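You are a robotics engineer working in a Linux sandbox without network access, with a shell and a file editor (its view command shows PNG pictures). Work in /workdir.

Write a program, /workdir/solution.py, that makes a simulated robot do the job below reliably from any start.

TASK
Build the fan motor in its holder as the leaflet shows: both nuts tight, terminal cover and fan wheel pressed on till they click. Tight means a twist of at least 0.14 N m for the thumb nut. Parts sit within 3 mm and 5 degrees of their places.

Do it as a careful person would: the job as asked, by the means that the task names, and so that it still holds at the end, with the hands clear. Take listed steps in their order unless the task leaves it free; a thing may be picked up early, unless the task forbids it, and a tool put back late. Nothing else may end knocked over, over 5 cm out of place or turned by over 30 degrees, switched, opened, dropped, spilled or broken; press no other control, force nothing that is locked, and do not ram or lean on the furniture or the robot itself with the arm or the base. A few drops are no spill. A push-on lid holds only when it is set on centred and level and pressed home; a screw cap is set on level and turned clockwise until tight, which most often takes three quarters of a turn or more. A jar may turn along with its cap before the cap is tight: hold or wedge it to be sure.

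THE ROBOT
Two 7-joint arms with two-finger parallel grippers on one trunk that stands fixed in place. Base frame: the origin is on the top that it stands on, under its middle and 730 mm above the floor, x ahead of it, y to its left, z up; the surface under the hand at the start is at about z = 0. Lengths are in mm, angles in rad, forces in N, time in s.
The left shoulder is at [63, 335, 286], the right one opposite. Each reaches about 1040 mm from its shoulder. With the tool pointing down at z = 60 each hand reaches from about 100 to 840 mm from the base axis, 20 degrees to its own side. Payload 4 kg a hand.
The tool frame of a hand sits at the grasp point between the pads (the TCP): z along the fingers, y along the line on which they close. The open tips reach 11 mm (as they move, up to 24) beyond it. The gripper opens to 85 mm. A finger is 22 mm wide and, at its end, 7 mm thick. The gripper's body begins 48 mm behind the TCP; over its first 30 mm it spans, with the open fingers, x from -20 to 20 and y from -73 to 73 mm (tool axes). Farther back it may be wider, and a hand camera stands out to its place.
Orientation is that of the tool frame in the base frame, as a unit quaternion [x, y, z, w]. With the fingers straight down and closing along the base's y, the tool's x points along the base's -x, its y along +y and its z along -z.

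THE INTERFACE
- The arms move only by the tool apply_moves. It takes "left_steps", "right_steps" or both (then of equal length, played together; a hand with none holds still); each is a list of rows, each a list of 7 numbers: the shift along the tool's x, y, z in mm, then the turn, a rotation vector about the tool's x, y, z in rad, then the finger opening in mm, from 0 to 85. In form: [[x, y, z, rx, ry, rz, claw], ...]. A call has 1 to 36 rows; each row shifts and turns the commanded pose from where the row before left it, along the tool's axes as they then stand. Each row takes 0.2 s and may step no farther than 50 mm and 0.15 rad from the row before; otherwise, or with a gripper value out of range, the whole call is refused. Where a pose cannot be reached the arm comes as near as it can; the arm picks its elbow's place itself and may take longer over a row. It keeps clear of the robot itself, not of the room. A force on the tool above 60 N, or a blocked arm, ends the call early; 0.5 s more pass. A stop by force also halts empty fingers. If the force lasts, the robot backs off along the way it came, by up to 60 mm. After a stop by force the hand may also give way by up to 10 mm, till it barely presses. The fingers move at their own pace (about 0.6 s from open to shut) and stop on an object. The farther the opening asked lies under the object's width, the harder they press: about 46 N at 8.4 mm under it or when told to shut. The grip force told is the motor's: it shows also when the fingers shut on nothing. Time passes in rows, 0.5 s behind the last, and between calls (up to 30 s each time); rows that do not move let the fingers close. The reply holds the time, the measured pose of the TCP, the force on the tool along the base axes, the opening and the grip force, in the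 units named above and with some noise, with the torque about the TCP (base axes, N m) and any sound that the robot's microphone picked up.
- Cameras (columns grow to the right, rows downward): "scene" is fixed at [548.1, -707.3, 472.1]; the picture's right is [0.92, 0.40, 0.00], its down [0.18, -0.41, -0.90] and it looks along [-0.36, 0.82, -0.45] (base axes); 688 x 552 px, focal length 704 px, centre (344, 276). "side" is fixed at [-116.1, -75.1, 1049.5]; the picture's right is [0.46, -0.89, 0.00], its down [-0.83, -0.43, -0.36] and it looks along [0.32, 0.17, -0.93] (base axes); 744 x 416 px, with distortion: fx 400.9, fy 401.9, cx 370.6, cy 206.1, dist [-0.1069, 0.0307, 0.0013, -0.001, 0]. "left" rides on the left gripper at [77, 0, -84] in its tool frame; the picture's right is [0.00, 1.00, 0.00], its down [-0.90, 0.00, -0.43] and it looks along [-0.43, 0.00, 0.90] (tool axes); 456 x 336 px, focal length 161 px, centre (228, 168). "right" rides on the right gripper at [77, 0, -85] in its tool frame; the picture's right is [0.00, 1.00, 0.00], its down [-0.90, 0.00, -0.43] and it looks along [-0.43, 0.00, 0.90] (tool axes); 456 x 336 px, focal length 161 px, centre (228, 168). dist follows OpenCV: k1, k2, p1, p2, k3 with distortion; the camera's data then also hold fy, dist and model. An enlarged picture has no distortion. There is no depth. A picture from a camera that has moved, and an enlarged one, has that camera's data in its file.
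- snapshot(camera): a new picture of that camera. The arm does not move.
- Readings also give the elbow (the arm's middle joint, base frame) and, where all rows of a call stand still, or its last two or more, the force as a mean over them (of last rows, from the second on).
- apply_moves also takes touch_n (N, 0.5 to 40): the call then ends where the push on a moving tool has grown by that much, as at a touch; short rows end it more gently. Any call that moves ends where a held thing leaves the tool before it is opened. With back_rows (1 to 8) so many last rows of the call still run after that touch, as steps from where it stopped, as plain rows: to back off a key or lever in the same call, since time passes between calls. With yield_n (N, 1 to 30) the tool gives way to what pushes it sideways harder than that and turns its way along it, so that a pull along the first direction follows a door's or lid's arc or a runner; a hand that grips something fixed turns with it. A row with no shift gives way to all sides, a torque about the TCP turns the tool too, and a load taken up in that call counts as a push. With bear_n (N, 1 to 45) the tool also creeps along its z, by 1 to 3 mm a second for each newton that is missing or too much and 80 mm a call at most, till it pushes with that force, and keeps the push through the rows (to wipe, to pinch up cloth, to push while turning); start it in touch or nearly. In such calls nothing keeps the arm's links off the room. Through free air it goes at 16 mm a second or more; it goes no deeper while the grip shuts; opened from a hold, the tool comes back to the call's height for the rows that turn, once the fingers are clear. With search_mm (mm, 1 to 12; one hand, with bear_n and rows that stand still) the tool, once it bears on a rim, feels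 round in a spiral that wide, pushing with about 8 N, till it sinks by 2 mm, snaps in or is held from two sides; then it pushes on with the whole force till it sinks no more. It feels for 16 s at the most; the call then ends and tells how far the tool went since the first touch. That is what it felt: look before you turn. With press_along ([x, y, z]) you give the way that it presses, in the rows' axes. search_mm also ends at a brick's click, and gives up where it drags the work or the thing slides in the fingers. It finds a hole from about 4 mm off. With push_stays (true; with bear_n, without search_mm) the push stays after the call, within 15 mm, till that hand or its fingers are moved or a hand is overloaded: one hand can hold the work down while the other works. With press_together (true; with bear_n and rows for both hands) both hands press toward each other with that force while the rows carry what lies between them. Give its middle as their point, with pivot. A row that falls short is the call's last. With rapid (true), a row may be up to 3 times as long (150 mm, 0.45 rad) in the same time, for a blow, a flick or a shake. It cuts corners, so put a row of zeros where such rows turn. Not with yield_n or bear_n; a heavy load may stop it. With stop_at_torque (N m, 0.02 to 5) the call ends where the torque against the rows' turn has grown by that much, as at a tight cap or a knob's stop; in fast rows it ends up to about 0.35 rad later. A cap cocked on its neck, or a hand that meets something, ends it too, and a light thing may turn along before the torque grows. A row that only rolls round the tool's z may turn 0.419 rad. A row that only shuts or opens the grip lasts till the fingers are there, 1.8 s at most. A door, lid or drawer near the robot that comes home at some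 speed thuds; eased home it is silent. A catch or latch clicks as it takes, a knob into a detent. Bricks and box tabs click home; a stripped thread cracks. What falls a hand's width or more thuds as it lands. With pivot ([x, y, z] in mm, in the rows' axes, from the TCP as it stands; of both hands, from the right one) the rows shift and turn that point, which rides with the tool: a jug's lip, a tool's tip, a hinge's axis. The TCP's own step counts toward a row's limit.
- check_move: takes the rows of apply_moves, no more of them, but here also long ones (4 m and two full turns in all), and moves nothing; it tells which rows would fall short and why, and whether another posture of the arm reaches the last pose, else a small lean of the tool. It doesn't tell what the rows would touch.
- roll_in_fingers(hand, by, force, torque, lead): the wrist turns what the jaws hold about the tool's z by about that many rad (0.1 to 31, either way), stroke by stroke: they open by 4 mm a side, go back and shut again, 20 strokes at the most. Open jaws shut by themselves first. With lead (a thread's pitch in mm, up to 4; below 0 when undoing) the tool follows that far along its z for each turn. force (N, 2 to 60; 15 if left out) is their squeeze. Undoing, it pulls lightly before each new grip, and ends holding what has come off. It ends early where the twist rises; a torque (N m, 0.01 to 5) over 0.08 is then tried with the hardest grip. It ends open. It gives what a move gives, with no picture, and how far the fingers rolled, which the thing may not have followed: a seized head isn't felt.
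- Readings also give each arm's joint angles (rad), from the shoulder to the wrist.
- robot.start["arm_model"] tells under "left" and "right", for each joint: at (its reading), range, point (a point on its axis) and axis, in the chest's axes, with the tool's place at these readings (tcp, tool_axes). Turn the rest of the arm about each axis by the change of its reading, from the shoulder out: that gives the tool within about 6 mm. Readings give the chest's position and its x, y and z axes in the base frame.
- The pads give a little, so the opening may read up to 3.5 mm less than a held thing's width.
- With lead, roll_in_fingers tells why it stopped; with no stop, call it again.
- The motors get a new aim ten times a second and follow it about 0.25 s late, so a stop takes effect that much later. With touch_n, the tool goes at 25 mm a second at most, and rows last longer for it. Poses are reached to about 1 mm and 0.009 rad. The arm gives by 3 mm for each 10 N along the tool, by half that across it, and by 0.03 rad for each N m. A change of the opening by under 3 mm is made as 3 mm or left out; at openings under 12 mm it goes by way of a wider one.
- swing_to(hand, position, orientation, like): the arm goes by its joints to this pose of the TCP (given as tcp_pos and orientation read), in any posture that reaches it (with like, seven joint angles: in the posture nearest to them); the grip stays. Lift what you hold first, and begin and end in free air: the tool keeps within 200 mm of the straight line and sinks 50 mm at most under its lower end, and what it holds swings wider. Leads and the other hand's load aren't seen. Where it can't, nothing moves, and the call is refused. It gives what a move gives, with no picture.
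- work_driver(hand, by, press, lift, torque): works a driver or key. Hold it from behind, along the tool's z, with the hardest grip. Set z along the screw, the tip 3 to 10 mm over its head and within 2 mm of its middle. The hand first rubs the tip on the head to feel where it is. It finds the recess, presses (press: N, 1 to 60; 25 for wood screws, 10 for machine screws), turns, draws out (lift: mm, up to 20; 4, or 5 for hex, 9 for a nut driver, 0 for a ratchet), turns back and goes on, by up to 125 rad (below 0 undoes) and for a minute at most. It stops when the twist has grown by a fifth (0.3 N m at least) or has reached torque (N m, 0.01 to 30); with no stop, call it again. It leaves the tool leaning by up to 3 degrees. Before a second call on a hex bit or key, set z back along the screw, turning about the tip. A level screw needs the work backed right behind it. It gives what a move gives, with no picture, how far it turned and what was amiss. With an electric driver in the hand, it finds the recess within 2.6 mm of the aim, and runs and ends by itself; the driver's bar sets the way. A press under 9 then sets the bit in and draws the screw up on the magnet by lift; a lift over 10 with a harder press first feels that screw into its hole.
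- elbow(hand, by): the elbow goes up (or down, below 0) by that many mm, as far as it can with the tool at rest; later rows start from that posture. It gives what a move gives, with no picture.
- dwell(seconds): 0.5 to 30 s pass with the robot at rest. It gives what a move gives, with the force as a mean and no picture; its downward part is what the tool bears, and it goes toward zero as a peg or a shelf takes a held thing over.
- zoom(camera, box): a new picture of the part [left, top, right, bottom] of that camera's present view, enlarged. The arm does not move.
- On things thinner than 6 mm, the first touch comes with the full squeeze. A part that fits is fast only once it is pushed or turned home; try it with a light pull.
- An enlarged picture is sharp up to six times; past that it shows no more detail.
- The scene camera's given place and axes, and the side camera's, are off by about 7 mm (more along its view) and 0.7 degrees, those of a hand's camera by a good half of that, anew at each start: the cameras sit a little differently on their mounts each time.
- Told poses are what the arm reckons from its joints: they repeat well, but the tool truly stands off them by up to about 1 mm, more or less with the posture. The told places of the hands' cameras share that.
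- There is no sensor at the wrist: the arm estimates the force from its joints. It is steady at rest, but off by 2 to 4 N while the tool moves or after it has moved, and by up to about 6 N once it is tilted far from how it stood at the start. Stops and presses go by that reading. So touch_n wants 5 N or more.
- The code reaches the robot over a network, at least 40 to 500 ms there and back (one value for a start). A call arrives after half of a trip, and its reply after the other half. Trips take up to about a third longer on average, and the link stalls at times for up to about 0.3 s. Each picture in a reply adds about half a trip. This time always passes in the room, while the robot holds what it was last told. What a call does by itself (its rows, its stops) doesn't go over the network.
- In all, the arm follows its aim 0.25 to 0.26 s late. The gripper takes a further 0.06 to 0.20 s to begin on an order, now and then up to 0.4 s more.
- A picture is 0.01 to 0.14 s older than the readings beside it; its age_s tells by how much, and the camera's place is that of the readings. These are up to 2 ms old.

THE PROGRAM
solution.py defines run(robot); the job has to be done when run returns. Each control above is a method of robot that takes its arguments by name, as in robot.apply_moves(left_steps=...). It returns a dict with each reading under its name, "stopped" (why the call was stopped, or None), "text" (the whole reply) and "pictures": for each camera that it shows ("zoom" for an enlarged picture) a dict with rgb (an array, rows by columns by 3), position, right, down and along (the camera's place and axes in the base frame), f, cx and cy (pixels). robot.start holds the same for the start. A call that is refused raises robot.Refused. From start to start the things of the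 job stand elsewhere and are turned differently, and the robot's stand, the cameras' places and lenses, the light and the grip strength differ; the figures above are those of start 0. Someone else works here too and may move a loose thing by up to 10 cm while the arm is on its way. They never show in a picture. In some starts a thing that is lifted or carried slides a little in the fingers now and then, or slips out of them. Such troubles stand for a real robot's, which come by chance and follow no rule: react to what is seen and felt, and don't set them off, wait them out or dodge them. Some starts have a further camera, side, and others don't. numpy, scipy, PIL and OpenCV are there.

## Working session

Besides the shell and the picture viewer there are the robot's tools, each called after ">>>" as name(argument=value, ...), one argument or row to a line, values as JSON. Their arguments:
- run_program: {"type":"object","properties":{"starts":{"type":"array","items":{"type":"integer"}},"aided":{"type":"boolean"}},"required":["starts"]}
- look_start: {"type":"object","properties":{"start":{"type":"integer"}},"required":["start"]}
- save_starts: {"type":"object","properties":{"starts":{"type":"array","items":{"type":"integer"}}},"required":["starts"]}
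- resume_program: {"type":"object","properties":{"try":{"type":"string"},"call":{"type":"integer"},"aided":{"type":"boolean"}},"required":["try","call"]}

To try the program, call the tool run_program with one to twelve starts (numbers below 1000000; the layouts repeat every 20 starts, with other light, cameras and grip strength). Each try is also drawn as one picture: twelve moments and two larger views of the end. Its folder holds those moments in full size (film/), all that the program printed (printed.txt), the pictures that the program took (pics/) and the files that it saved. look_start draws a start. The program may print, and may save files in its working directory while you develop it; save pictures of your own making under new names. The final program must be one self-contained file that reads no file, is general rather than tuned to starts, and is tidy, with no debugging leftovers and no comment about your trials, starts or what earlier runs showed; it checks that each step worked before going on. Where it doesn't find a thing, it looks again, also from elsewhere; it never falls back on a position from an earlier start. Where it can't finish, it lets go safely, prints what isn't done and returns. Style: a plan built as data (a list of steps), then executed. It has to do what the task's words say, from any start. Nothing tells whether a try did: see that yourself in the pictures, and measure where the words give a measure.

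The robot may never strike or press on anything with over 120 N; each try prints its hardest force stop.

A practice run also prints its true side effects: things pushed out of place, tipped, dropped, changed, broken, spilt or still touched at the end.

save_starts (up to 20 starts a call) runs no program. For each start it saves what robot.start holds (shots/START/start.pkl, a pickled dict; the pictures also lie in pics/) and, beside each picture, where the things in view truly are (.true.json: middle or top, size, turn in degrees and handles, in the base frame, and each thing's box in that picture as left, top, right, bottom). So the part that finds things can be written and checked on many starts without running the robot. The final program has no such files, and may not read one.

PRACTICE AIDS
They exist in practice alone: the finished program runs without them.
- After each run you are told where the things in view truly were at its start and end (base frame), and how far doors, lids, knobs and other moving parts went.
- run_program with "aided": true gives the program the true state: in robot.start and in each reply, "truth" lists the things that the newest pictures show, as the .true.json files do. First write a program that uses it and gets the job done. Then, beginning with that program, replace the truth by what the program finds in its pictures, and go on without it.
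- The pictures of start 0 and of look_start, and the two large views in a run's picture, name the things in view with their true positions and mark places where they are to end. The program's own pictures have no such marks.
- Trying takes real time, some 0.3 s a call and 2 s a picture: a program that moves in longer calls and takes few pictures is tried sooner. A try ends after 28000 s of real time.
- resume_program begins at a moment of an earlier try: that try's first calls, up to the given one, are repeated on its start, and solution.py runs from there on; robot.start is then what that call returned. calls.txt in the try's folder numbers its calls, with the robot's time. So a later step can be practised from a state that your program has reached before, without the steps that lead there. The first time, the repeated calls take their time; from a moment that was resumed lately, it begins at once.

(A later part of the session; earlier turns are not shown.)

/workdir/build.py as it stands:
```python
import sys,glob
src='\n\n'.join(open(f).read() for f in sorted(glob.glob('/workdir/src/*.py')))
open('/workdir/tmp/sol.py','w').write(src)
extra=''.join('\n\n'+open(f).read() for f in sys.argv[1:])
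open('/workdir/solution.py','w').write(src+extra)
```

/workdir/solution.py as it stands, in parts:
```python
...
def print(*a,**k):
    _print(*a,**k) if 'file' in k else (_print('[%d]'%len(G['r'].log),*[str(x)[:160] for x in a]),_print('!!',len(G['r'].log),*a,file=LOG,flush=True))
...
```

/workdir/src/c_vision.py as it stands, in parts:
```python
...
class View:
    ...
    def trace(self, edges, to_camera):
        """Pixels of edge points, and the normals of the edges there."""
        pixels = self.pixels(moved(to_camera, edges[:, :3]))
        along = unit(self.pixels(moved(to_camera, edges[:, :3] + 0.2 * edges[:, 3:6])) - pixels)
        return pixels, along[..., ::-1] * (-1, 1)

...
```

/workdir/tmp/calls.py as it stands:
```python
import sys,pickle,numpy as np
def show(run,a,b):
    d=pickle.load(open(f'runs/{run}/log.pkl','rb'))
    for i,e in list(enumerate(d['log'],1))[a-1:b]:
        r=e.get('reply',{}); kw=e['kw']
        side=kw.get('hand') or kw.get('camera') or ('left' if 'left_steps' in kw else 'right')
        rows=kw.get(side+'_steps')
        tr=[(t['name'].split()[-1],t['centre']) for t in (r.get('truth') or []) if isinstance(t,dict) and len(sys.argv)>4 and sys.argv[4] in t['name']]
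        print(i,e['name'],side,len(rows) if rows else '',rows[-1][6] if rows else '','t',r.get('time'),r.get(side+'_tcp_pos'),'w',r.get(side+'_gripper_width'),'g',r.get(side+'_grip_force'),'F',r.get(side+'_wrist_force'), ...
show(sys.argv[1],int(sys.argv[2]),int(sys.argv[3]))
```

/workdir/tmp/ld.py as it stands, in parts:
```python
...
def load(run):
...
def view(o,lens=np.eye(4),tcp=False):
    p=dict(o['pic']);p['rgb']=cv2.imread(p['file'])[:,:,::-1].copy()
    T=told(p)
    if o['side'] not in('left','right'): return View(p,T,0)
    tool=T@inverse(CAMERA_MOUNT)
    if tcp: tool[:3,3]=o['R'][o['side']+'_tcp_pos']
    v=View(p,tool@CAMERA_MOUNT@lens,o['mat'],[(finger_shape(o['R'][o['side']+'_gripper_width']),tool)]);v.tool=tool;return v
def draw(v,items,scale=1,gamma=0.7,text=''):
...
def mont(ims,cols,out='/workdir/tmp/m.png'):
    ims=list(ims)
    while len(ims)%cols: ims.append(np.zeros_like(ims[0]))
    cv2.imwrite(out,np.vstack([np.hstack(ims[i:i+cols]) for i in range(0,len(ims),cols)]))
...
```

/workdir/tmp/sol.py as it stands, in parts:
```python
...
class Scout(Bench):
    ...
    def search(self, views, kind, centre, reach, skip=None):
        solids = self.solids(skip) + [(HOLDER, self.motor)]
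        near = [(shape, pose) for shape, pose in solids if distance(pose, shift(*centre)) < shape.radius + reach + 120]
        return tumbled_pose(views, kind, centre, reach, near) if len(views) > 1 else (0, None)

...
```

>>> run_program(
  starts=[57,58,59,60,61,62,63,64,69,71,72,76],
  aided=false,
)

```text
start 57: the program ran to its end; ended at 1199 s after 464 calls; force stops 0; side effects: none; picture: runs/028_start57/film.png
truly, at the start (base frame, mm): rubber bush middle [383.0, 187.0, 6.0], turned -137.0 degrees; blue spacer middle [107.0, -208.0, 10.0], turned 54.0 degrees; rubber bush middle [121.0, 146.0, 6.0], turned 165.0 degrees; blue spacer middle [227.0, -2.0, 10.0], turned -27.0 degrees; grey bearing bridge middle [206.0, 305.0, 7.0], turned -71.0 degrees; stator middle [294.0, 147.0, 15.0], turned -151.0 degrees; rotor middle [319.0, 341.0, 38.0], turned 2.0 degrees; orange thrust collar middle [153.0, 106.0, 4.0], turned -167.0 degrees; gold bearing strap middle [427.0, -139.0, 6.0], turned 168.0 degrees; thumb nut middle [162.0, -52.0, 10.0], turned -85.0 degrees; thumb nut middle [234.0, -100.0, 10.0], turned 171.0 degrees; terminal cover middle [343.0, -160.0, 7.0], turned -65.0 degrees; fan wheel middle [376.0, -283.0, 24.0], turned -108.0 degrees; fan bracket middle [354.0, 10.0, 49.0], turned -90.0 degrees; roller carton middle [639.0, 360.0, 28.0], turned -97.0 degrees; leaflet middle [645.0, 17.0, 133.0], turned -88.0 degrees
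truly, at the end (base frame, mm): rubber bush middle [339.0, 38.0, 20.0], turned -164.0 degrees; blue spacer middle [340.0, -18.0, 63.0], turned 159.0 degrees; rubber bush middle [339.0, -18.0, 20.0], turned -65.0 degrees; blue spacer middle [339.0, 38.0, 63.0], turned -13.0 degrees; grey bearing bridge middle [340.0, 10.0, 33.0], turned 90.0 degrees; stator middle [358.0, 10.0, 55.0], turned -90.0 degrees; rotor middle [339.0, 10.0, 62.0], turned -58.0 degrees; orange thrust collar middle [339.0, 10.0, 68.0], turned -27.0 degrees; gold bearing strap middle [340.0, 10.0, 78.0], turned -90.0 degrees; thumb nut middle [339.0, 38.0, 91.0], turned -92.0 degrees; thumb nut middle [340.0, -18.0, 91.0], turned 147.0 degrees; terminal cover middle [385.0, 10.0, 70.0], turned 89.0 degrees; fan wheel middle [339.0, 6.0, 111.0], turned -90.0 degrees

start 58: the program ran to its end; ended at 1513 s after 632 calls; force stops 0; side effects: none; picture: runs/028_start58/film.png
truly, at the start (base frame, mm): rubber bush middle [385.0, 368.0, 6.0], turned 119.0 degrees; blue spacer middle [364.0, 14.0, 10.0], turned 117.0 degrees; rubber bush middle [450.0, 121.0, 6.0], turned -179.0 degrees; blue spacer middle [412.0, -112.0, 10.0], turned 150.0 degrees; grey bearing bridge middle [318.0, 324.0, 7.0], turned 23.0 degrees; stator middle [72.0, 123.0, 15.0], turned -131.0 degrees; rotor middle [172.0, 106.0, 38.0], turned 23.0 degrees; orange thrust collar middle [144.0, 242.0, 4.0], turned 164.0 degrees; gold bearing strap middle [423.0, 307.0, 6.0], turned 37.0 degrees; thumb nut middle [172.0, -20.0, 10.0], turned 37.0 degrees; thumb nut middle [241.0, 290.0, 10.0], turned -63.0 degrees; terminal cover middle [400.0, 29.0, 7.0], turned -59.0 degrees; fan wheel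 middle [66.0, -147.0, 24.0], turned -152.0 degrees; fuse carton middle [589.0, -160.0, 18.0], turned -84.0 degrees; blue microswitch middle [368.0, -275.0, 6.0], turned -82.0 degrees; lamp carton middle [694.0, -160.0, 48.0], turned -90.0 degrees
truly, at the end (base frame, mm): rubber bush middle [289.0, 132.0, 20.0], turned 68.0 degrees; blue spacer middle [289.0, 188.0, 63.0], turned 132.0 degrees; rubber bush middle [289.0, 188.0, 20.0], turned 158.0 degrees; blue spacer middle [289.0, 133.0, 63.0], turned -29.0 degrees; grey bearing bridge middle [289.0, 161.0, 33.0], turned -90.0 degrees; stator middle [308.0, 161.0, 55.0], turned -90.0 degrees; rotor middle [289.0, 161.0, 62.0], turned 84.0 degrees; orange thrust collar middle [288.0, 161.0, 68.0], turned -114.0 degrees; gold bearing strap middle [289.0, 161.0, 78.0], turned 90.0 degrees; thumb nut middle [289.0, 188.0, 91.0], turned 46.0 degrees; thumb nut middle [289.0, 132.0, 91.0], turned 34.0 degrees; terminal cover middle [335.0, 161.0, 70.0], turned -90.0 degrees; fan wheel middle [289.0, 157.0, 111.0], turned -90.0 degrees; leaflet middle [578.0, -480.0, 133.0], turned -90.0 degrees
[75] slide on bush: stopped in row 3 (left hand): the held thing left the tool; the commanded pose is now the measured one
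[317] slide on collar: stopped (right hand): the held thing left the tool; the commanded pose is now the measured one
[472] screw tight nut: the nut is not tight yet

start 59: the program ran to its end; ended at 1263 s after 595 calls; force stops 0; side effects: none; picture: runs/028_start59/film.png
truly, at the start (base frame, mm): rubber bush middle [178.0, -23.0, 6.0], turned -137.0 degrees; blue spacer middle [241.0, 169.0, 10.0], turned 61.0 degrees; rubber bush middle [230.0, 135.0, 6.0], turned 4.0 degrees; blue spacer middle [200.0, -73.0, 10.0], turned 7.0 degrees; grey bearing bridge middle [486.0, 388.0, 7.0], turned -7.0 degrees; stator middle [392.0, 210.0, 15.0], turned 53.0 degrees; rotor middle [496.0, 255.0, 38.0], turned -155.0 degrees; orange thrust collar middle [387.0, -72.0, 4.0], turned -103.0 degrees; gold bearing strap middle [375.0, -142.0, 6.0], turned 1.0 degrees; thumb nut middle [461.0, 68.0, 10.0], turned 70.0 degrees; thumb nut middle [130.0, -95.0, 10.0], turned 81.0 degrees; terminal cover middle [54.0, -110.0, 7.0], turned 122.0 degrees; fan wheel middle [337.0, -267.0, 24.0], turned -93.0 degrees; leaflet middle [657.0, 111.0, 133.0], turned -86.0 degrees; fan bracket middle [354.0, 60.0, 49.0], turned -90.0 degrees; roller carton middle [639.0, 410.0, 28.0], turned -97.0 degrees
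truly, at the end (base frame, mm): rubber bush middle [339.0, 88.0, 20.0], turned -112.0 degrees; blue spacer middle [339.0, 32.0, 63.0], turned -150.0 degrees; rubber bush middle [339.0, 33.0, 20.0], turned 67.0 degrees; blue spacer middle [338.0, 88.0, 63.0], turned 34.0 degrees; grey bearing bridge middle [339.0, 60.0, 33.0], turned -90.0 degrees; stator middle [358.0, 60.0, 55.0], turned -89.0 degrees; rotor middle [339.0, 60.0, 62.0], turned -175.0 degrees; orange thrust collar middle [338.0, 60.0, 68.0], turned -56.0 degrees; gold bearing strap middle [339.0, 60.0, 78.0], turned 91.0 degrees; thumb nut middle [339.0, 88.0, 91.0], turned 83.0 degrees; thumb nut middle [339.0, 32.0, 91.0], turned 149.0 degrees; terminal cover middle [385.0, 60.0, 70.0], turned 90.0 degrees; fan wheel middle [339.0, 56.0, 111.0], turned -90.0 degrees
[167] slide on rotor: stopped in row 3 (left hand): the held thing left the tool; the commanded pose is now the measured one
[400] slide on nut: stopped in row 3 (left hand): the held thing left the tool; the commanded pose is now the measured one
[401] slide on nut: stopped in row 1 (left hand): the held thing left the tool; the commanded pose is now the measured one

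start 60: the program ran to its end; ended at 1136 s after 523 calls; force stops 0; side effects: none; picture: runs/028_start60/film.png
truly, at the start (base frame, mm): rubber bush middle [235.0, 149.0, 6.0], turned 7.0 degrees; blue spacer middle [234.0, -96.0, 10.0], turned 74.0 degrees; rubber bush middle [235.0, 312.0, 6.0], turned 102.0 degrees; blue spacer middle [108.0, -1.0, 10.0], turned -92.0 degrees; grey bearing bridge middle [141.0, 420.0, 7.0], turned 37.0 degrees; stator middle [420.0, 255.0, 15.0], turned -15.0 degrees; rotor middle [404.0, 385.0, 38.0], turned -131.0 degrees; orange thrust collar middle [239.0, -195.0, 4.0], turned -152.0 degrees; gold bearing strap middle [107.0, -129.0, 6.0], turned 110.0 degrees; thumb nut middle [321.0, 276.0, 10.0], turned -123.0 degrees; thumb nut middle [425.0, -11.0, 10.0], turned 85.0 degrees; terminal cover middle [198.0, -199.0, 7.0], turned 158.0 degrees; fan wheel middle [458.0, -138.0, 24.0], turned 59.0 degrees; fan bracket middle [354.0, 110.0, 49.0], turned -90.0 degrees; roller carton middle [639.0, 460.0, 28.0], turned -97.0 degrees; door hook carton middle [639.0, 610.0, 35.0], turned -78.0 degrees
truly, at the end (base frame, mm): rubber bush middle [339.0, 139.0, 20.0], turned 80.0 degrees; blue spacer middle [339.0, 138.0, 63.0], turned 108.0 degrees; rubber bush middle [340.0, 82.0, 20.0], turned 89.0 degrees; blue spacer middle [340.0, 82.0, 63.0], turned 26.0 degrees; grey bearing bridge middle [339.0, 110.0, 33.0], turned 91.0 degrees; stator middle [358.0, 110.0, 55.0], turned -89.0 degrees; rotor middle [339.0, 110.0, 62.0], turned 139.0 degrees; orange thrust collar middle [339.0, 110.0, 68.0], turned -110.0 degrees; gold bearing strap middle [339.0, 110.0, 78.0], turned 90.0 degrees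; thumb nut middle [339.0, 82.0, 91.0], turned 174.0 degrees; thumb nut middle [339.0, 138.0, 91.0], turned 52.0 degrees; terminal cover middle [385.0, 111.0, 70.0], turned -91.0 degrees; fan wheel middle [341.0, 113.0, 111.0], turned 55.0 degrees

start 61: the program ran to its end; ended at 1276 s after 570 calls; force stops 0; side effects: none; picture: runs/028_start61/film.png
truly, at the start (base frame, mm): rubber bush middle [287.0, 262.0, 6.0], turned 75.0 degrees; blue spacer middle [283.0, -208.0, 10.0], turned -159.0 degrees; rubber bush middle [396.0, 481.0, 6.0], turned 52.0 degrees; blue spacer middle [93.0, 153.0, 10.0], turned -50.0 degrees; grey bearing bridge middle [457.0, 422.0, 7.0], turned -78.0 degrees; stator middle [154.0, 471.0, 15.0], turned 147.0 degrees; rotor middle [153.0, 337.0, 38.0], turned -134.0 degrees; orange thrust collar middle [324.0, 17.0, 4.0], turned -46.0 degrees; gold bearing strap middle [270.0, 309.0, 6.0], turned -179.0 degrees; thumb nut middle [239.0, 24.0, 10.0], turned 77.0 degrees; thumb nut middle [64.0, 61.0, 10.0], turned -22.0 degrees; terminal cover middle [148.0, 269.0, 7.0], turned -14.0 degrees; fan wheel middle [85.0, -179.0, 24.0], turned 129.0 degrees; fan bracket middle [304.0, 160.0, 49.0], turned -90.0 degrees; roller carton middle [589.0, 510.0, 28.0], turned -97.0 degrees; door hook carton middle [589.0, 660.0, 35.0], turned -78.0 degrees
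truly, at the end (base frame, mm): rubber bush middle [289.0, 132.0, 20.0], turned 90.0 degrees; blue spacer middle [289.0, 132.0, 63.0], turned -128.0 degrees; rubber bush middle [288.0, 188.0, 20.0], turned 68.0 degrees; blue spacer middle [288.0, 188.0, 63.0], turned -94.0 degrees; grey bearing bridge middle [289.0, 160.0, 33.0], turned -89.0 degrees; stator middle [308.0, 160.0, 55.0], turned -89.0 degrees; rotor middle [289.0, 160.0, 62.0], turned -161.0 degrees; gold bearing strap middle [289.0, 160.0, 78.0], turned 91.0 degrees; thumb nut middle [289.0, 188.0, 91.0], turned 60.0 degrees; thumb nut middle [289.0, 132.0, 91.0], turned 53.0 degrees; terminal cover middle [335.0, 161.0, 70.0], turned 91.0 degrees; fan wheel middle [285.0, 159.0, 111.0], turned -161.0 degrees; leaflet middle [578.0, -480.0, 133.0], turned -90.0 degrees

start 62: the program ran to its end; ended at 1792 s after 811 calls; force stops 0; side effects: none; picture: runs/028_start62/film.png
truly, at the start (base frame, mm): rubber bush middle [191.0, 164.0, 6.0], turned 39.0 degrees; blue spacer middle [277.0, -99.0, 10.0], turned -140.0 degrees; rubber bush middle [298.0, 255.0, 6.0], turned 124.0 degrees; blue spacer middle [318.0, -57.0, 10.0], turned 156.0 degrees; grey bearing bridge middle [311.0, 374.0, 7.0], turned 146.0 degrees; stator middle [434.0, 245.0, 15.0], turned -127.0 degrees; rotor middle [297.0, 211.0, 38.0], turned -168.0 degrees; orange thrust collar middle [208.0, -166.0, 4.0], turned 25.0 degrees; gold bearing strap middle [188.0, -285.0, 6.0], turned -34.0 degrees; thumb nut middle [259.0, 105.0, 10.0], turned -149.0 degrees; thumb nut middle [187.0, -33.0, 10.0], turned 25.0 degrees; terminal cover middle [504.0, -51.0, 7.0], turned -146.0 degrees; fan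 wheel middle [449.0, -232.0, 24.0], turned 57.0 degrees; fan bracket middle [354.0, 60.0, 49.0], turned -90.0 degrees; leaflet middle [654.0, 131.0, 133.0], turned -87.0 degrees; fuse carton middle [639.0, -260.0, 18.0], turned -84.0 degrees
truly, at the end (base frame, mm): rubber bush middle [339.0, 88.0, 20.0], turned 172.0 degrees; blue spacer middle [339.0, 32.0, 63.0], turned -125.0 degrees; rubber bush middle [340.0, 32.0, 20.0], turned 112.0 degrees; blue spacer middle [339.0, 88.0, 63.0], turned 115.0 degrees; grey bearing bridge middle [339.0, 60.0, 33.0], turned 90.0 degrees; stator middle [358.0, 60.0, 55.0], turned -90.0 degrees; rotor middle [339.0, 60.0, 62.0], turned 102.0 degrees; orange thrust collar middle [339.0, 60.0, 68.0], turned 56.0 degrees; gold bearing strap middle [339.0, 60.0, 78.0], turned -90.0 degrees; thumb nut middle [339.0, 88.0, 91.0], turned -90.0 degrees; thumb nut middle [339.0, 32.0, 91.0], turned -25.0 degrees; terminal cover middle [385.0, 60.0, 70.0], turned -90.0 degrees; fan wheel middle [337.0, 63.0, 111.0], turned 126.0 degrees
[124] slide on bridge: stopped (left hand): the held thing left the tool; the commanded pose is now the measured one
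[257] slide on spacer: stopped (left hand): the held thing left the tool; the commanded pose is now the measured one
[378] slide on spacer: the fingers do not get down beside the spacer
[721] screw tight nut: the nut is not tight yet

start 63: the program ran to its end; ended at 1529 s after 626 calls; force stops 0; side effects: none; picture: runs/028_start63/film.png
truly, at the start (base frame, mm): rubber bush middle [388.0, 167.0, 6.0], turned 176.0 degrees; blue spacer middle [206.0, -308.0, 10.0], turned 133.0 degrees; rubber bush middle [314.0, 197.0, 6.0], turned 117.0 degrees; blue spacer middle [213.0, 30.0, 10.0], turned -80.0 degrees; grey bearing bridge middle [163.0, 36.0, 7.0], turned -75.0 degrees; stator middle [191.0, 369.0, 15.0], turned 61.0 degrees; rotor middle [230.0, 184.0, 38.0], turned -152.0 degrees; orange thrust collar middle [468.0, -179.0, 4.0], turned -93.0 degrees; gold bearing strap middle [197.0, -205.0, 6.0], turned 166.0 degrees; thumb nut middle [108.0, -206.0, 10.0], turned 49.0 degrees; thumb nut middle [358.0, -343.0, 10.0], turned -27.0 degrees; terminal cover middle [278.0, -103.0, 7.0], turned -157.0 degrees; fan wheel middle [373.0, -191.0, 24.0], turned -175.0 degrees; fuse carton middle [639.0, -310.0, 18.0], turned -84.0 degrees; leaflet middle [613.0, 57.0, 133.0], turned -90.0 degrees; blue microswitch middle [418.0, -425.0, 6.0], turned -82.0 degrees
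truly, at the end (base frame, mm): rubber bush middle [339.0, 38.0, 20.0], turned 112.0 degrees; blue spacer middle [338.0, -17.0, 63.0], turned 132.0 degrees; rubber bush middle [338.0, -18.0, 20.0], turned 86.0 degrees; blue spacer middle [339.0, 38.0, 63.0], turned -97.0 degrees; grey bearing bridge middle [339.0, 11.0, 33.0], turned -90.0 degrees; stator middle [358.0, 11.0, 55.0], turned -90.0 degrees; rotor middle [339.0, 11.0, 62.0], turned -123.0 degrees; orange thrust collar middle [339.0, 11.0, 68.0], turned 12.0 degrees; gold bearing strap middle [339.0, 11.0, 78.0], turned 89.0 degrees; thumb nut middle [339.0, -18.0, 91.0], turned -32.0 degrees; thumb nut middle [339.0, 38.0, 91.0], turned 76.0 degrees; terminal cover middle [385.0, 11.0, 70.0], turned -90.0 degrees; fan wheel middle [335.0, 9.0, 111.0], turned -162.0 degrees
[140] slide on stator: the fingers do not get down beside the stator
[195] slide on stator: stopped (left hand): the held thing left the tool; the commanded pose is now the measured one

start 64: the program ran to its end; ended at 1433 s after 646 calls; force stops 0; side effects: none; picture: runs/028_start64/film.png
truly, at the start (base frame, mm): rubber bush middle [320.0, -17.0, 6.0], turned -149.0 degrees; blue spacer middle [249.0, 325.0, 10.0], turned -165.0 degrees; rubber bush middle [285.0, 303.0, 6.0], turned -173.0 degrees; blue spacer middle [179.0, -182.0, 10.0], turned -147.0 degrees; grey bearing bridge middle [172.0, 302.0, 7.0], turned -81.0 degrees; stator middle [445.0, 264.0, 15.0], turned -158.0 degrees; rotor middle [402.0, 446.0, 38.0], turned -132.0 degrees; orange thrust collar middle [269.0, -22.0, 4.0], turned 48.0 degrees; gold bearing strap middle [203.0, 121.0, 6.0], turned -20.0 degrees; thumb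 nut middle [234.0, 176.0, 10.0], turned 8.0 degrees; thumb nut middle [147.0, -67.0, 10.0], turned -154.0 degrees; terminal cover middle [206.0, -84.0, 7.0], turned -98.0 degrees; fan wheel middle [396.0, -197.0, 24.0], turned -76.0 degrees; fan bracket middle [354.0, 110.0, 49.0], turned -90.0 degrees; leaflet middle [640.0, 63.0, 133.0], turned -90.0 degrees; blue microswitch middle [418.0, -325.0, 6.0], turned -82.0 degrees
truly, at the end (base frame, mm): rubber bush middle [340.0, 138.0, 20.0], turned -124.0 degrees; blue spacer middle [340.0, 81.0, 63.0], turned -45.0 degrees; rubber bush middle [339.0, 82.0, 20.0], turned 98.0 degrees; blue spacer middle [340.0, 138.0, 63.0], turned -104.0 degrees; grey bearing bridge middle [340.0, 109.0, 33.0], turned -90.0 degrees; stator middle [359.0, 110.0, 55.0], turned -90.0 degrees; rotor middle [340.0, 110.0, 62.0], turned 124.0 degrees; orange thrust collar middle [340.0, 109.0, 68.0], turned 64.0 degrees; gold bearing strap middle [340.0, 110.0, 78.0], turned 90.0 degrees; thumb nut middle [340.0, 81.0, 91.0], turned 125.0 degrees; thumb nut middle [340.0, 137.0, 91.0], turned -142.0 degrees; terminal cover middle [386.0, 110.0, 70.0], turned -90.0 degrees; fan wheel middle [343.0, 109.0, 111.0], turned -18.0 degrees
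[75] slide on bush: stopped in row 3 (left hand): the held thing left the tool; the commanded pose is now the measured one
[158] slide on bush: the fingers missed the bush

start 69: the program ran to its end; ended at 1398 s after 605 calls; force stops 0; side effects: none; picture: runs/028_start69/film.png
truly, at the start (base frame, mm): rubber bush middle [180.0, 133.0, 6.0], turned -149.0 degrees; blue spacer middle [435.0, 138.0, 10.0], turned -168.0 degrees; rubber bush middle [365.0, 309.0, 6.0], turned -11.0 degrees; blue spacer middle [428.0, 92.0, 10.0], turned 36.0 degrees; grey bearing bridge middle [170.0, 1.0, 7.0], turned 32.0 degrees; stator middle [385.0, 216.0, 15.0], turned 169.0 degrees; rotor middle [225.0, 311.0, 38.0], turned -50.0 degrees; orange thrust collar middle [257.0, 176.0, 4.0], turned -179.0 degrees; gold bearing strap middle [46.0, -241.0, 6.0], turned -162.0 degrees; thumb nut middle [301.0, 195.0, 10.0], turned -100.0 degrees; thumb nut middle [324.0, -64.0, 10.0], turned 162.0 degrees; terminal cover middle [382.0, -117.0, 7.0], turned 103.0 degrees; fan wheel middle [325.0, -230.0, 24.0], turned 41.0 degrees; door hook carton middle [589.0, 560.0, 35.0], turned -78.0 degrees; roller carton middle [589.0, 410.0, 28.0], turned -97.0 degrees; terminal carton middle [694.0, 430.0, 20.0], turned -85.0 degrees
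truly, at the end (base frame, mm): rubber bush middle [290.0, 32.0, 20.0], turned -31.0 degrees; blue spacer middle [290.0, 32.0, 63.0], turned 131.0 degrees; rubber bush middle [290.0, 88.0, 20.0], turned -86.0 degrees; blue spacer middle [290.0, 87.0, 63.0], turned 21.0 degrees; grey bearing bridge middle [290.0, 59.0, 33.0], turned 90.0 degrees; stator middle [309.0, 60.0, 55.0], turned -90.0 degrees; rotor middle [290.0, 60.0, 62.0], turned 86.0 degrees; gold bearing strap middle [290.0, 60.0, 78.0], turned -90.0 degrees; thumb nut middle [290.0, 31.0, 91.0], turned 179.0 degrees; thumb nut middle [290.0, 87.0, 91.0], turned -95.0 degrees; terminal cover middle [336.0, 60.0, 70.0], turned -90.0 degrees; fan wheel middle [292.0, 63.0, 111.0], turned 55.0 degrees
[118] slide on bridge: the fingers missed the bridge
[314] slide on strap: there is no free way for the left hand

start 71: the program ran to its end; ended at 1137 s after 496 calls; force stops 0; side effects: none; picture: runs/028_start71/film.png
truly, at the start (base frame, mm): rubber bush middle [259.0, 112.0, 6.0], turned -71.0 degrees; rubber bush middle [338.0, 88.0, 6.0], turned 61.0 degrees; blue spacer middle [355.0, -150.0, 10.0], turned 67.0 degrees; grey bearing bridge middle [104.0, 183.0, 7.0], turned -178.0 degrees; stator middle [458.0, 138.0, 15.0], turned 26.0 degrees; rotor middle [544.0, 217.0, 38.0], turned 10.0 degrees; orange thrust collar middle [421.0, -189.0, 4.0], turned 104.0 degrees; gold bearing strap middle [479.0, 4.0, 6.0], turned -132.0 degrees; thumb nut middle [185.0, -107.0, 10.0], turned -102.0 degrees; thumb nut middle [224.0, -56.0, 10.0], turned 70.0 degrees; terminal cover middle [442.0, -153.0, 7.0], turned 82.0 degrees; fan wheel middle [334.0, -327.0,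 24.0], turned 155.0 degrees; fan bracket middle [354.0, -40.0, 49.0], turned -90.0 degrees; leaflet middle [639.0, -84.0, 133.0], turned -86.0 degrees; roller carton middle [639.0, 310.0, 28.0], turned -97.0 degrees; fuse carton middle [639.0, -360.0, 18.0], turned -84.0 degrees
truly, at the end (base frame, mm): rubber bush middle [338.0, -69.0, 20.0], turned -68.0 degrees; blue spacer middle [338.0, -68.0, 63.0], turned -146.0 degrees; rubber bush middle [338.0, -13.0, 20.0], turned 2.0 degrees; blue spacer middle [338.0, -13.0, 63.0], turned 98.0 degrees; grey bearing bridge middle [338.0, -41.0, 33.0], turned -90.0 degrees; stator middle [357.0, -41.0, 55.0], turned -90.0 degrees; rotor middle [338.0, -41.0, 62.0], turned -94.0 degrees; orange thrust collar middle [337.0, -41.0, 68.0], turned 116.0 degrees; gold bearing strap middle [338.0, -41.0, 78.0], turned 90.0 degrees; thumb nut middle [338.0, -69.0, 91.0], turned -120.0 degrees; thumb nut middle [338.0, -13.0, 91.0], turned 56.0 degrees; terminal cover middle [384.0, -41.0, 70.0], turned 91.0 degrees; fan wheel middle [334.0, -42.0, 111.0], turned -162.0 degrees

start 72: the program ran to its end; ended at 1243 s after 558 calls; force stops 0; side effects: none; picture: runs/028_start72/film.png
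truly, at the start (base frame, mm): rubber bush middle [279.0, 203.0, 6.0], turned -176.0 degrees; blue spacer middle [403.0, -209.0, 10.0], turned 41.0 degrees; rubber bush middle [425.0, -106.0, 6.0], turned -142.0 degrees; blue spacer middle [198.0, -324.0, 10.0], turned 118.0 degrees; grey bearing bridge middle [197.0, 293.0, 7.0], turned -63.0 degrees; stator middle [128.0, -39.0, 15.0], turned -140.0 degrees; rotor middle [477.0, 201.0, 38.0], turned 3.0 degrees; orange thrust collar middle [277.0, 128.0, 4.0], turned 174.0 degrees; gold bearing strap middle [226.0, 49.0, 6.0], turned 102.0 degrees; thumb nut middle [368.0, 183.0, 10.0], turned 110.0 degrees; thumb nut middle [373.0, -160.0, 10.0], turned 7.0 degrees; terminal cover middle [226.0, -24.0, 7.0], turned 17.0 degrees; fan wheel middle [182.0, -192.0, 24.0], turned -120.0 degrees; fan bracket middle [354.0, 10.0, 49.0], turned -90.0 degrees; leaflet middle [645.0, 19.0, 133.0], turned -81.0 degrees; roller carton middle [639.0, 360.0, 28.0], turned -97.0 degrees
truly, at the end (base frame, mm): rubber bush middle [340.0, -18.0, 20.0], turned -66.0 degrees; blue spacer middle [339.0, 38.0, 63.0], turned -122.0 degrees; rubber bush middle [339.0, 38.0, 20.0], turned -35.0 degrees; blue spacer middle [340.0, -18.0, 63.0], turned 118.0 degrees; stator middle [358.0, 10.0, 55.0], turned -89.0 degrees; rotor middle [339.0, 10.0, 62.0], turned -55.0 degrees; orange thrust collar middle [339.0, 9.0, 68.0], turned 159.0 degrees; gold bearing strap middle [339.0, 10.0, 78.0], turned 92.0 degrees; thumb nut middle [339.0, 38.0, 91.0], turned 44.0 degrees; thumb nut middle [339.0, -18.0, 91.0], turned 141.0 degrees; terminal cover middle [385.0, 11.0, 70.0], turned -89.0 degrees; fan wheel middle [339.0, 6.0,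 111.0], turned -89.0 degrees
[98] slide on bush: stopped in row 3 (right hand): the held thing left the tool; the commanded pose is now the measured one

start 76: the program ran to its end; ended at 1348 s after 594 calls; force stops 0; side effects: none; picture: runs/028_start76/film.png
truly, at the start (base frame, mm): rubber bush middle [232.0, -109.0, 6.0], turned -85.0 degrees; blue spacer middle [196.0, -301.0, 10.0], turned -87.0 degrees; rubber bush middle [170.0, -87.0, 6.0], turned -149.0 degrees; blue spacer middle [85.0, -44.0, 10.0], turned -81.0 degrees; grey bearing bridge middle [188.0, 29.0, 7.0], turned -97.0 degrees; stator middle [397.0, 220.0, 15.0], turned 32.0 degrees; rotor middle [214.0, 319.0, 38.0], turned -15.0 degrees; orange thrust collar middle [143.0, -136.0, 4.0], turned 44.0 degrees; gold bearing strap middle [409.0, -113.0, 6.0], turned 120.0 degrees; thumb nut middle [397.0, 106.0, 10.0], turned -61.0 degrees; thumb nut middle [276.0, -179.0, 10.0], turned -116.0 degrees; terminal cover middle [151.0, -357.0, 7.0], turned -76.0 degrees; fan wheel middle [322.0, -299.0, 24.0], turned 158.0 degrees; leaflet middle [622.0, 62.0, 133.0], turned -91.0 degrees; fan bracket middle [304.0, 10.0, 49.0], turned -90.0 degrees; fuse carton middle [589.0, -310.0, 18.0], turned -84.0 degrees
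truly, at the end (base frame, mm): rubber bush middle [289.0, -19.0, 20.0], turned -68.0 degrees; blue spacer middle [289.0, 37.0, 63.0], turned -103.0 degrees; rubber bush middle [288.0, 37.0, 20.0], turned 162.0 degrees; blue spacer middle [288.0, -18.0, 63.0], turned 10.0 degrees; grey bearing bridge middle [288.0, 9.0, 33.0], turned -90.0 degrees; stator middle [307.0, 9.0, 55.0], turned -90.0 degrees; rotor middle [289.0, 9.0, 62.0], turned 121.0 degrees; orange thrust collar middle [289.0, 9.0, 68.0], turned 114.0 degrees; gold bearing strap middle [289.0, 9.0, 78.0], turned -90.0 degrees; thumb nut middle [288.0, 37.0, 91.0], turned 174.0 degrees; thumb nut middle [288.0, -19.0, 91.0], turned 40.0 degrees; terminal cover middle [334.0, 9.0, 70.0], turned 90.0 degrees; fan wheel middle [285.0, 8.0, 111.0], turned -163.0 degrees
[264] slide on collar: the fingers missed the collar
```

```bash
cd /workdir && show(){ echo "=== $1 step $2"; sed -n "/^STEP $2 /,/^STEP $(($2+1)) /p" runs/028_start$1/trace.txt | grep -vE "fit (watch_motor|height_on)|likeness" | cut -c1-165; }; show 59 11 | head -14; show 62 7 | head -36; show 63 5 | head -12; for a in "61 9" "69 9" "72 4"; do show $a | grep -E "===|height|lower"; done; for r in runs/028_start*; do echo -n "${r: -2}: snaps $(grep -c ' snap' $r/trace.txt) tight $(grep -c 'rose to the torque' $r/trace.txt) crack $(grep -c crack $r/trace.txt) | "; done
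```

```text
=== 59 step 11
STEP 11 slide on nut call 329 t 634.0
  pick nut left [461.  67.   0.] lean 0 0 w 21.5 (0.0, 0.0) cost 0.1 call 329 
   fit pick nut pic 334 [ 0.09 -0.27  0.  ] [0. 0. 0.] sup 0.81 114
   fit pick nut pic 338 [-0.15 -0.14  0.  ] [0. 0. 0.] sup 0.65 127
    holds 22.0 30.6
   fit watch_held nut pic 343 [ 0.03 -0.01 -0.04] [-0.   0.1  0. ] sup 0.92 116
   > 346 lower {'touch_n': 12} at [-28.4  -0.7  86.1] F [0.5 1.5 2.2] w 22.0  the force on the tool changed by as much as was asked; the   
     height -0.29
STEP 12 screw tight nut call 351 t 670.5
=== 62 step 7
STEP 7 slide on spacer call 246 t 527.5
  pick spacer left [319. -59.   0.] lean 0 0 w 12.3 (0.0, 0.0) cost 0.13 call 246 
   fit pick spacer pic 250 [-0.49 -0.31  0.  ] [0. 0. 0.] sup 0.93 165
   fit pick spacer pic 254 [-0.16 -0.41  0.  ] [0. 0. 0.] sup 0.86 131
    holds 12.0 25.8
   > 257 follow {} at [ 21.4   2.5 104.6] F [-0.9  0.6  0.8] w 6.5  the held thing left the tool; the commanded pose is now the  stopped (left hand): the held thing 
!! 257 slide on spacer: stopped (left hand): the held thing left the tool; the commanded pose is now the measured one
  stock 4 spacer(278,-101) cover(506,-53) nut(186,-34) nut(258,105) collar(209,-167) strap(187,-286) fan(450,-234) spacer(418,-361/90)  
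  inspect spacer calls 291 311 [ 278. -101.   10.] -> [277.1 -99.    9.5] tilt 0  rest 0.90
  inspect spacer calls 311 332 [ 418. -361.    6.] -> [ 417.7 -361.     6.2] tilt 90  rest 0.00 tumb 0.00
  hunt spacer call 332 [array([340.3,  39.7,   0. ])]
  hunted [(array([343.,  13.,  23.]), 0)]  tumb 0.72
  inspect spacer calls 352 371 [343.  13.  23.] -> [343.4  13.2  23. ] tilt 0  rest 0.00 tumb 0.77
  pick spacer right [343.  13.  13.] lean 0 0 w 12.3 (0.0, 0.0) cost 1.04 call 371 
   fit pick spacer pic 376 [-0.19  0.5   0.  ] [0. 0. 0.] sup 0.91 165
   > 378 pick {'touch_n': 10} at [48.   6.1 58.3] F [-2.   0.2  0.9] w 23.1  the force on the tool changed by as much as was asked; the   
!! 378 slide on spacer: the fingers do not get down beside the spacer
     height None
  stock 4 spacer(279,-101) cover(505,-53) nut(186,-34) nut(260,103) collar(209,-167) strap(186,-286) fan(450,-233) MISSING {'spacer': 1}
  inspect spacer calls 418 438 [ 279. -101.   10.] -> [277.2 -99.2   9.5] tilt 0  rest 0.91
  hunt spacer call 438 [array([340.3,  39.7,   0. ])]
  hunted [(array([343.,  13.,  23.]), 0)]  tumb 0.78
  inspect spacer calls 457 476 [343.  13.  23.] -> [343.4  13.2  23. ] tilt 0  rest 0.00 tumb 0.78
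  pick spacer left [343.  13.  14.] lean 49 49 w 12.3 (0.0, 0.0) cost 4.47 call 476 staging
   fit pick spacer pic 481 [0.07 0.21 0.  ] [0. 0. 0.] sup 0.97 162
   fit pick spacer pic 485 [0.08 0.55 0.  ] [0. 0. 0.] sup 0.94 160
    holds 11.7 27.8
   > 490 set_down {'touch_n': 7} at [120.7 -18.6  -0.2] F [-0.1 -1.1  3. ] w 11.7  the force on the tool changed by as much as was asked; the   
  inspect spacer calls 492 511 [320. -60.  10.] -> [319.2 -60.4   9.5] tilt 0  rest 0.89
  pick spacer right [319. -60.   0.] lean 0 0 w 12.3 (0.0, 0.0) cost 0.15 call 511 
   fit pick spacer pic 516 [-0.13 -0.35  0.  ] [0. 0. 0.] sup 0.92 165
   fit pick spacer pic 520 [0.26 0.07 0.  ] [0. 0. 0.] sup 0.91 134
    holds 12.0 27.2
   fit watch_held spacer pic 526 [ 0.02  0.01 -0.03] [-0.  -0.1 -0. ] sup 0.94 133
   > 529 lower {'touch_n': 12} at [-28.2   0.1  73.2] F [-2.   0.7 -0.3] w 12.0  the force on the tool changed by as much as was asked; the   
=== 63 step 5
STEP 5 slide on stator call 134 t 316.6
  pick stator right [209. 358.   0.] lean 11 11 w 72 (0, 9) cost 2.1 call 134 
   fit pick stator pic 138 [0.11 0.13 0.  ] [0.  0.  0.2] sup 0.93 403
   > 140 pick {'touch_n': 10} at [-359.4 -137.1   30.1] F [-2.7 -3.8 -0.5] w 83.6  the force on the tool changed by as much as was asked; the   
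!! 140 slide on stator: the fingers do not get down beside the stator
  stock 4 strap(197,-203) cover(279,-105) spacer(213,33) collar(470,-177) fan(379,-186) rotor(231,183) nut(108,-203) spacer(206,-305) nut(358,-346) stator(241,418)  
  inspect stator calls 176 184 [241. 418.  15.] -> [240.8 420.8  14.6] tilt 0  rest 0.89
  pick stator left [257. 410.   0.] lean 23 23 w 72 (0, 9) cost 1.5 call 184 staging
   fit pick stator pic 188 [-0.47  0.06  0.  ] [ 0.  0. -0.] sup 0.89 406
   fit pick stator pic 192 [ 1.24 -0.14  0.  ] [0.  0.  0.2] sup 0.6 313
    holds 72.0 38.9
=== 61 step 9
   > 279 lower {'touch_n': 12} at [ 0.1  0.3 63.6] F [ 0.8 -1.1  0.7] w 14.5  the force on the tool changed by as much as was asked; the   
     height 0.2
=== 69 step 9
     height -0.21
=== 72 step 4
   > 195 lower {'touch_n': 12} at [ 0.4  0.3 25.7] F [ 1.6 -0.7  1. ] w 21.9  the force on the tool changed by as much as was asked; the   
     height -0.25
57: snaps 2 tight 2 crack 0 | 58: snaps 2 tight 2 crack 0 | 59: snaps 2 tight 2 crack 0 | 60: snaps 2 tight 2 crack 0 | 61: snaps 2 tight 2 crack 0 | 62: snaps 2 tight 2 crack 0 | 63: snaps 2 tight 2 crack 0 | 64: snaps 2 tight 2 crack 0 | 69: snaps 2 tight 2 crack 0 | 71: snaps 2 tight 2 crack 0 | 72: snaps 2 tight 2 crack 0 | 76: snaps 2 tight 2 crack 0 | 
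```

```bash
cd /workdir && cat > tmp/t26.py <<'E'
# last picture of a plan step: t26.py RUN:step ...
import sys,re; sys.path.insert(0,'/workdir/tmp')
from ld import *
ims=[]
for run,step in [x.split(':') for x in sys.argv[1:]]:
    call=int(re.search(r'STEP %d .* call (\d+)'%(int(step)+1),open('/workdir/runs/'+run+'/trace.txt').read())[1])
    d,out=load('/workdir/runs/'+run); c=[o for o in out if o['call']<=call][-1]
    ims.append(draw(view(c),[],1,0.7,run[-7:]+' step '+step))
mont(ims,3)
E
python tmp/t26.py 028_start61:10 028_start69:10 028_start72:4
```

```text
(no output)
```

View /workdir/tmp/m.png

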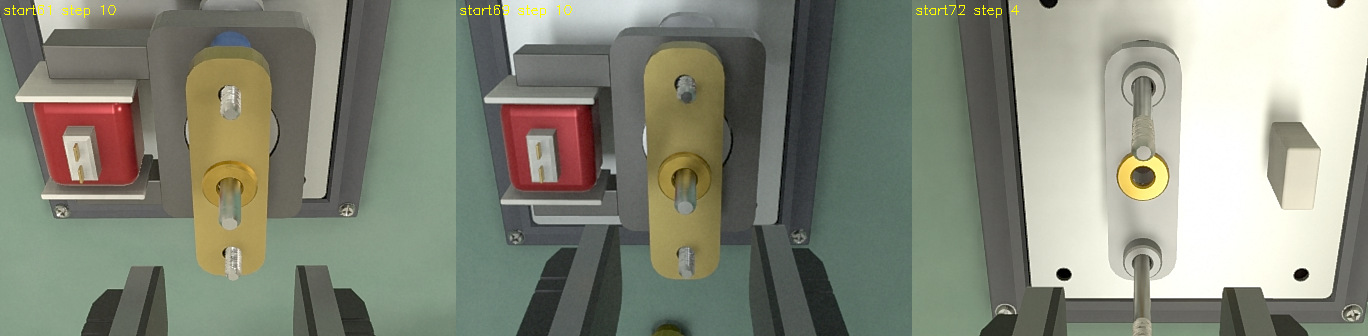

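```bash
cd /workdir && sed -n "/^STEP 13 /,/^STEP 15 /p" runs/028_start59/trace.txt | grep -vE "fit (watch_motor|height_on)|likeness" | cut -c1-170 | head -22; python tmp/calls.py 028_start59 398 405 | cut -c1-170; sed -n "/^STEP 9 /,/^STEP 10 /p" runs/028_start69/trace.txt | cut -c1-150
```

```text
STEP 13 slide on nut call 391 t 822.2
  pick nut left [130. -95.   0.] lean 0 0 w 21.5 (0.0, 0.0) cost 0.2 call 391 
   fit pick nut pic 395 [ 0.07 -0.08  0.  ] [0. 0. 0.] sup 0.8 113
   fit pick nut pic 399 [-0.21 -0.46  0.  ] [0. 0. 0.] sup 0.6 126
   > 400 glide {} at [ 153.9 -210.8   12.7] F [-1.4  0.8 -0.4] w 14.8  the held thing left the tool; the commanded pose is now the  
!! 400 slide on nut: stopped in row 3 (left hand): the held thing left the tool; the commanded pose is now the measured one
   > 401 rise {} at [ 153.6 -210.5   60.8] F [ 2.  -1.6  0.1] w 14.8  the held thing left the tool; the commanded pose is now the  
!! 401 slide on nut: stopped in row 1 (left hand): the held thing left the tool; the commanded pose is now the measured one
     height None
  stock 4 cover(54,-111) nut(130,-96) fan(340,-260)  
  inspect nut calls 440 460 [130. -96.  10.] -> [130.1 -96.3   9.8] tilt 0  rest 0.76
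  pick nut left [130. -96.   0.] lean 0 0 w 21.5 (0.0, 0.0) cost 0.25 call 460 
   fit pick nut pic 464 [ 0.48 -0.13  0.  ] [0. 0. 0.] sup 0.77 114
   fit pick nut pic 468 [-0.37  0.14  0.  ] [0. 0. 0.] sup 0.56 127
    holds 22.0 30.7
   fit watch_held nut pic 473 [ 0.03  0.03 -0.04] [-0. -0.  0.] sup 0.92 116
   > 476 lower {'touch_n': 12} at [27.8 -0.2 86.5] F [ 0.4 -0.1  2.8] w 22.0  the force on the tool changed by as much as was asked; the   
     height -0.04
STEP 14 screw tight nut call 481 t 989.8
     height 5.09
   > 519 carry_out {} at [ 27.8  -0.4 117.1] F [1.3 1.7 1.5] w 33.2 the twist at the wrist rose to the torque asked for  fingers rolled: 0.14 strokes: 2 stopped: the twis
     height -0.18
398 apply_moves left 3 15.5 t 831.4 [129.5, -94.5, 36.2] w 21.6 g 30.9 F [0.4, 1.9, 1.7]    
399 zoom left   t None None w None g None F None    
400 apply_moves left 3 15.5 t 833.1 [129.2, -95.1, 48.6] w 14.8 g 0.0 F [-1.4, 0.8, -0.4] e held thing left the tool; the commanded pose is now the measured one   
401 apply_moves left 8 15.5 t 833.7 [129.3, -95.3, 60.5] w 14.8 g 0.0 F [2.0, -1.6, 0.1] e held thing left the tool; the commanded pose is now the measured one   
402 apply_moves left 8 15.5 t 835.9 [128.8, -95.5, 151.3] w 14.8 g 0.0 F [0.3, 0.9, 0.5]    
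403 apply_moves left 1 30.0 t 837.0 [129.0, -94.8, 150.8] w 29.6 g 0.1 F [-0.5, 0.7, 1.5]    
404 swing_to left   t 839.2 [340.0, 31.8, 189.8] w 29.6 g 0.0 F [0.6, -1.2, -0.4]    
405 apply_moves left 2 30.0 t 840.2 [339.6, 31.3, 189.4] w 29.6 g 0.0 F [0.5, -1.2, -0.4]    
STEP 9 slide on collar call 289 t 650.6
  pick collar right [258. 176.   0.] lean 0 0 w 15 (0.0, 0.0) cost 0.54 call 289 
   fit pick collar pic 294 [-0.19 -0.08  0.  ] [0. 0. 0.] sup 0.82 152
   fit pick collar pic 298 [-0.49  0.51  0.  ] [0. 0. 0.] sup 0.84 128
    holds 14.3 29.1
   fit watch_held collar pic 304 [-0.02  0.01  0.03] [-0.   0.1 -0. ] sup 0.94 124
   fit watch_motor pic 305 [-0.49 -0.19 -0.03] [ 0.    0.   -0.04] [] sup 0.91 1088
   fit watch_motor pic 311 [-0.09  0.02 -0.17] [ 0.   0.  -0.1] [] sup 0.93 1012
   fit height_on_motor collar pic 312 [ 0.29 -0.05 -0.21] [-0.  0.  0.] sup 0.91 121
     likeness 0.85
   fit height_on_motor collar pic 312 [ 0.29 -0.05 -0.21] [-0.  0.  0.] sup 0.91 121
     likeness 0.85
     height -0.21
STEP 10 slide on strap call 312 t 698.1
```

```bash
cd /workdir && python build.py && cmp solution.py tmp/sol.py && wc -l solution.py && grep -nE "open\(|truth|pickle|print\(|import |/workdir" solution.py; grep -n -B3 -A1 "^# ------" solution.py | grep -vE "^--$" | head -24 | cut -c1-110; echo; grep -nE "#" solution.py | grep -v -- "-----" | cut -c1-150; awk 'length>120' solution.py | wc -l; python -c "import solution; print(len(solution.PLAN))"; cp solution.py tmp/final_v1.py; md5sum solution.py
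```

```text
1919 solution.py
6:import contextlib
7:import functools
8:import itertools
9:from collections import Counter
10:from dataclasses import dataclass, field, replace
12:import cv2
13:import numpy as np
14:from scipy import ndimage
15:from scipy.spatial.transform import Rotation
1657:                print(f"{step}: {trouble}")
1914:            print(f"{trouble}. Not done:", ", ".join(map(str, PLAN[index:])))
1919:        print(f"The hands are not parked: {trouble}")
15-from scipy.spatial.transform import Rotation
16-
17-
18:# ---------------------------------------------------------------- poses (4 x 4 matrices)
19-
69-    return vectors / np.maximum(np.linalg.norm(vectors, axis=-1, keepdims=True), 1e-9)
70-
71-
72:# ---------------------------------------------------------------- shapes of the parts
73-
290-        ((21, 20), (-75, tip - 38), max(face - 25, 8) + 21))])
291-
292-
293:# ---------------------------------------------------------------- fitting shapes to pictures
294-
546-        return np.concatenate(merits)
547-
548-
549:# ---------------------------------------------------------------- the robot's own shape and reach
550-
676-        return joints if within and joints[5] > 0.2 and np.abs(error[:6]).max() < 2 else None
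677-
678-
679:# ---------------------------------------------------------------- moving a hand and taking pictures

265:# The ways in which a part may lie after a fall, each with its width along y (None if it is held as when upright).
1625:# A picture that cannot be evaluated fails an attempt just as other trouble does.
1716:    # -- sliding a part on
1810:    # -- fastening
0
20
8ad3572699a07cb3e3187ca19ee8a5ed  solution.py
```

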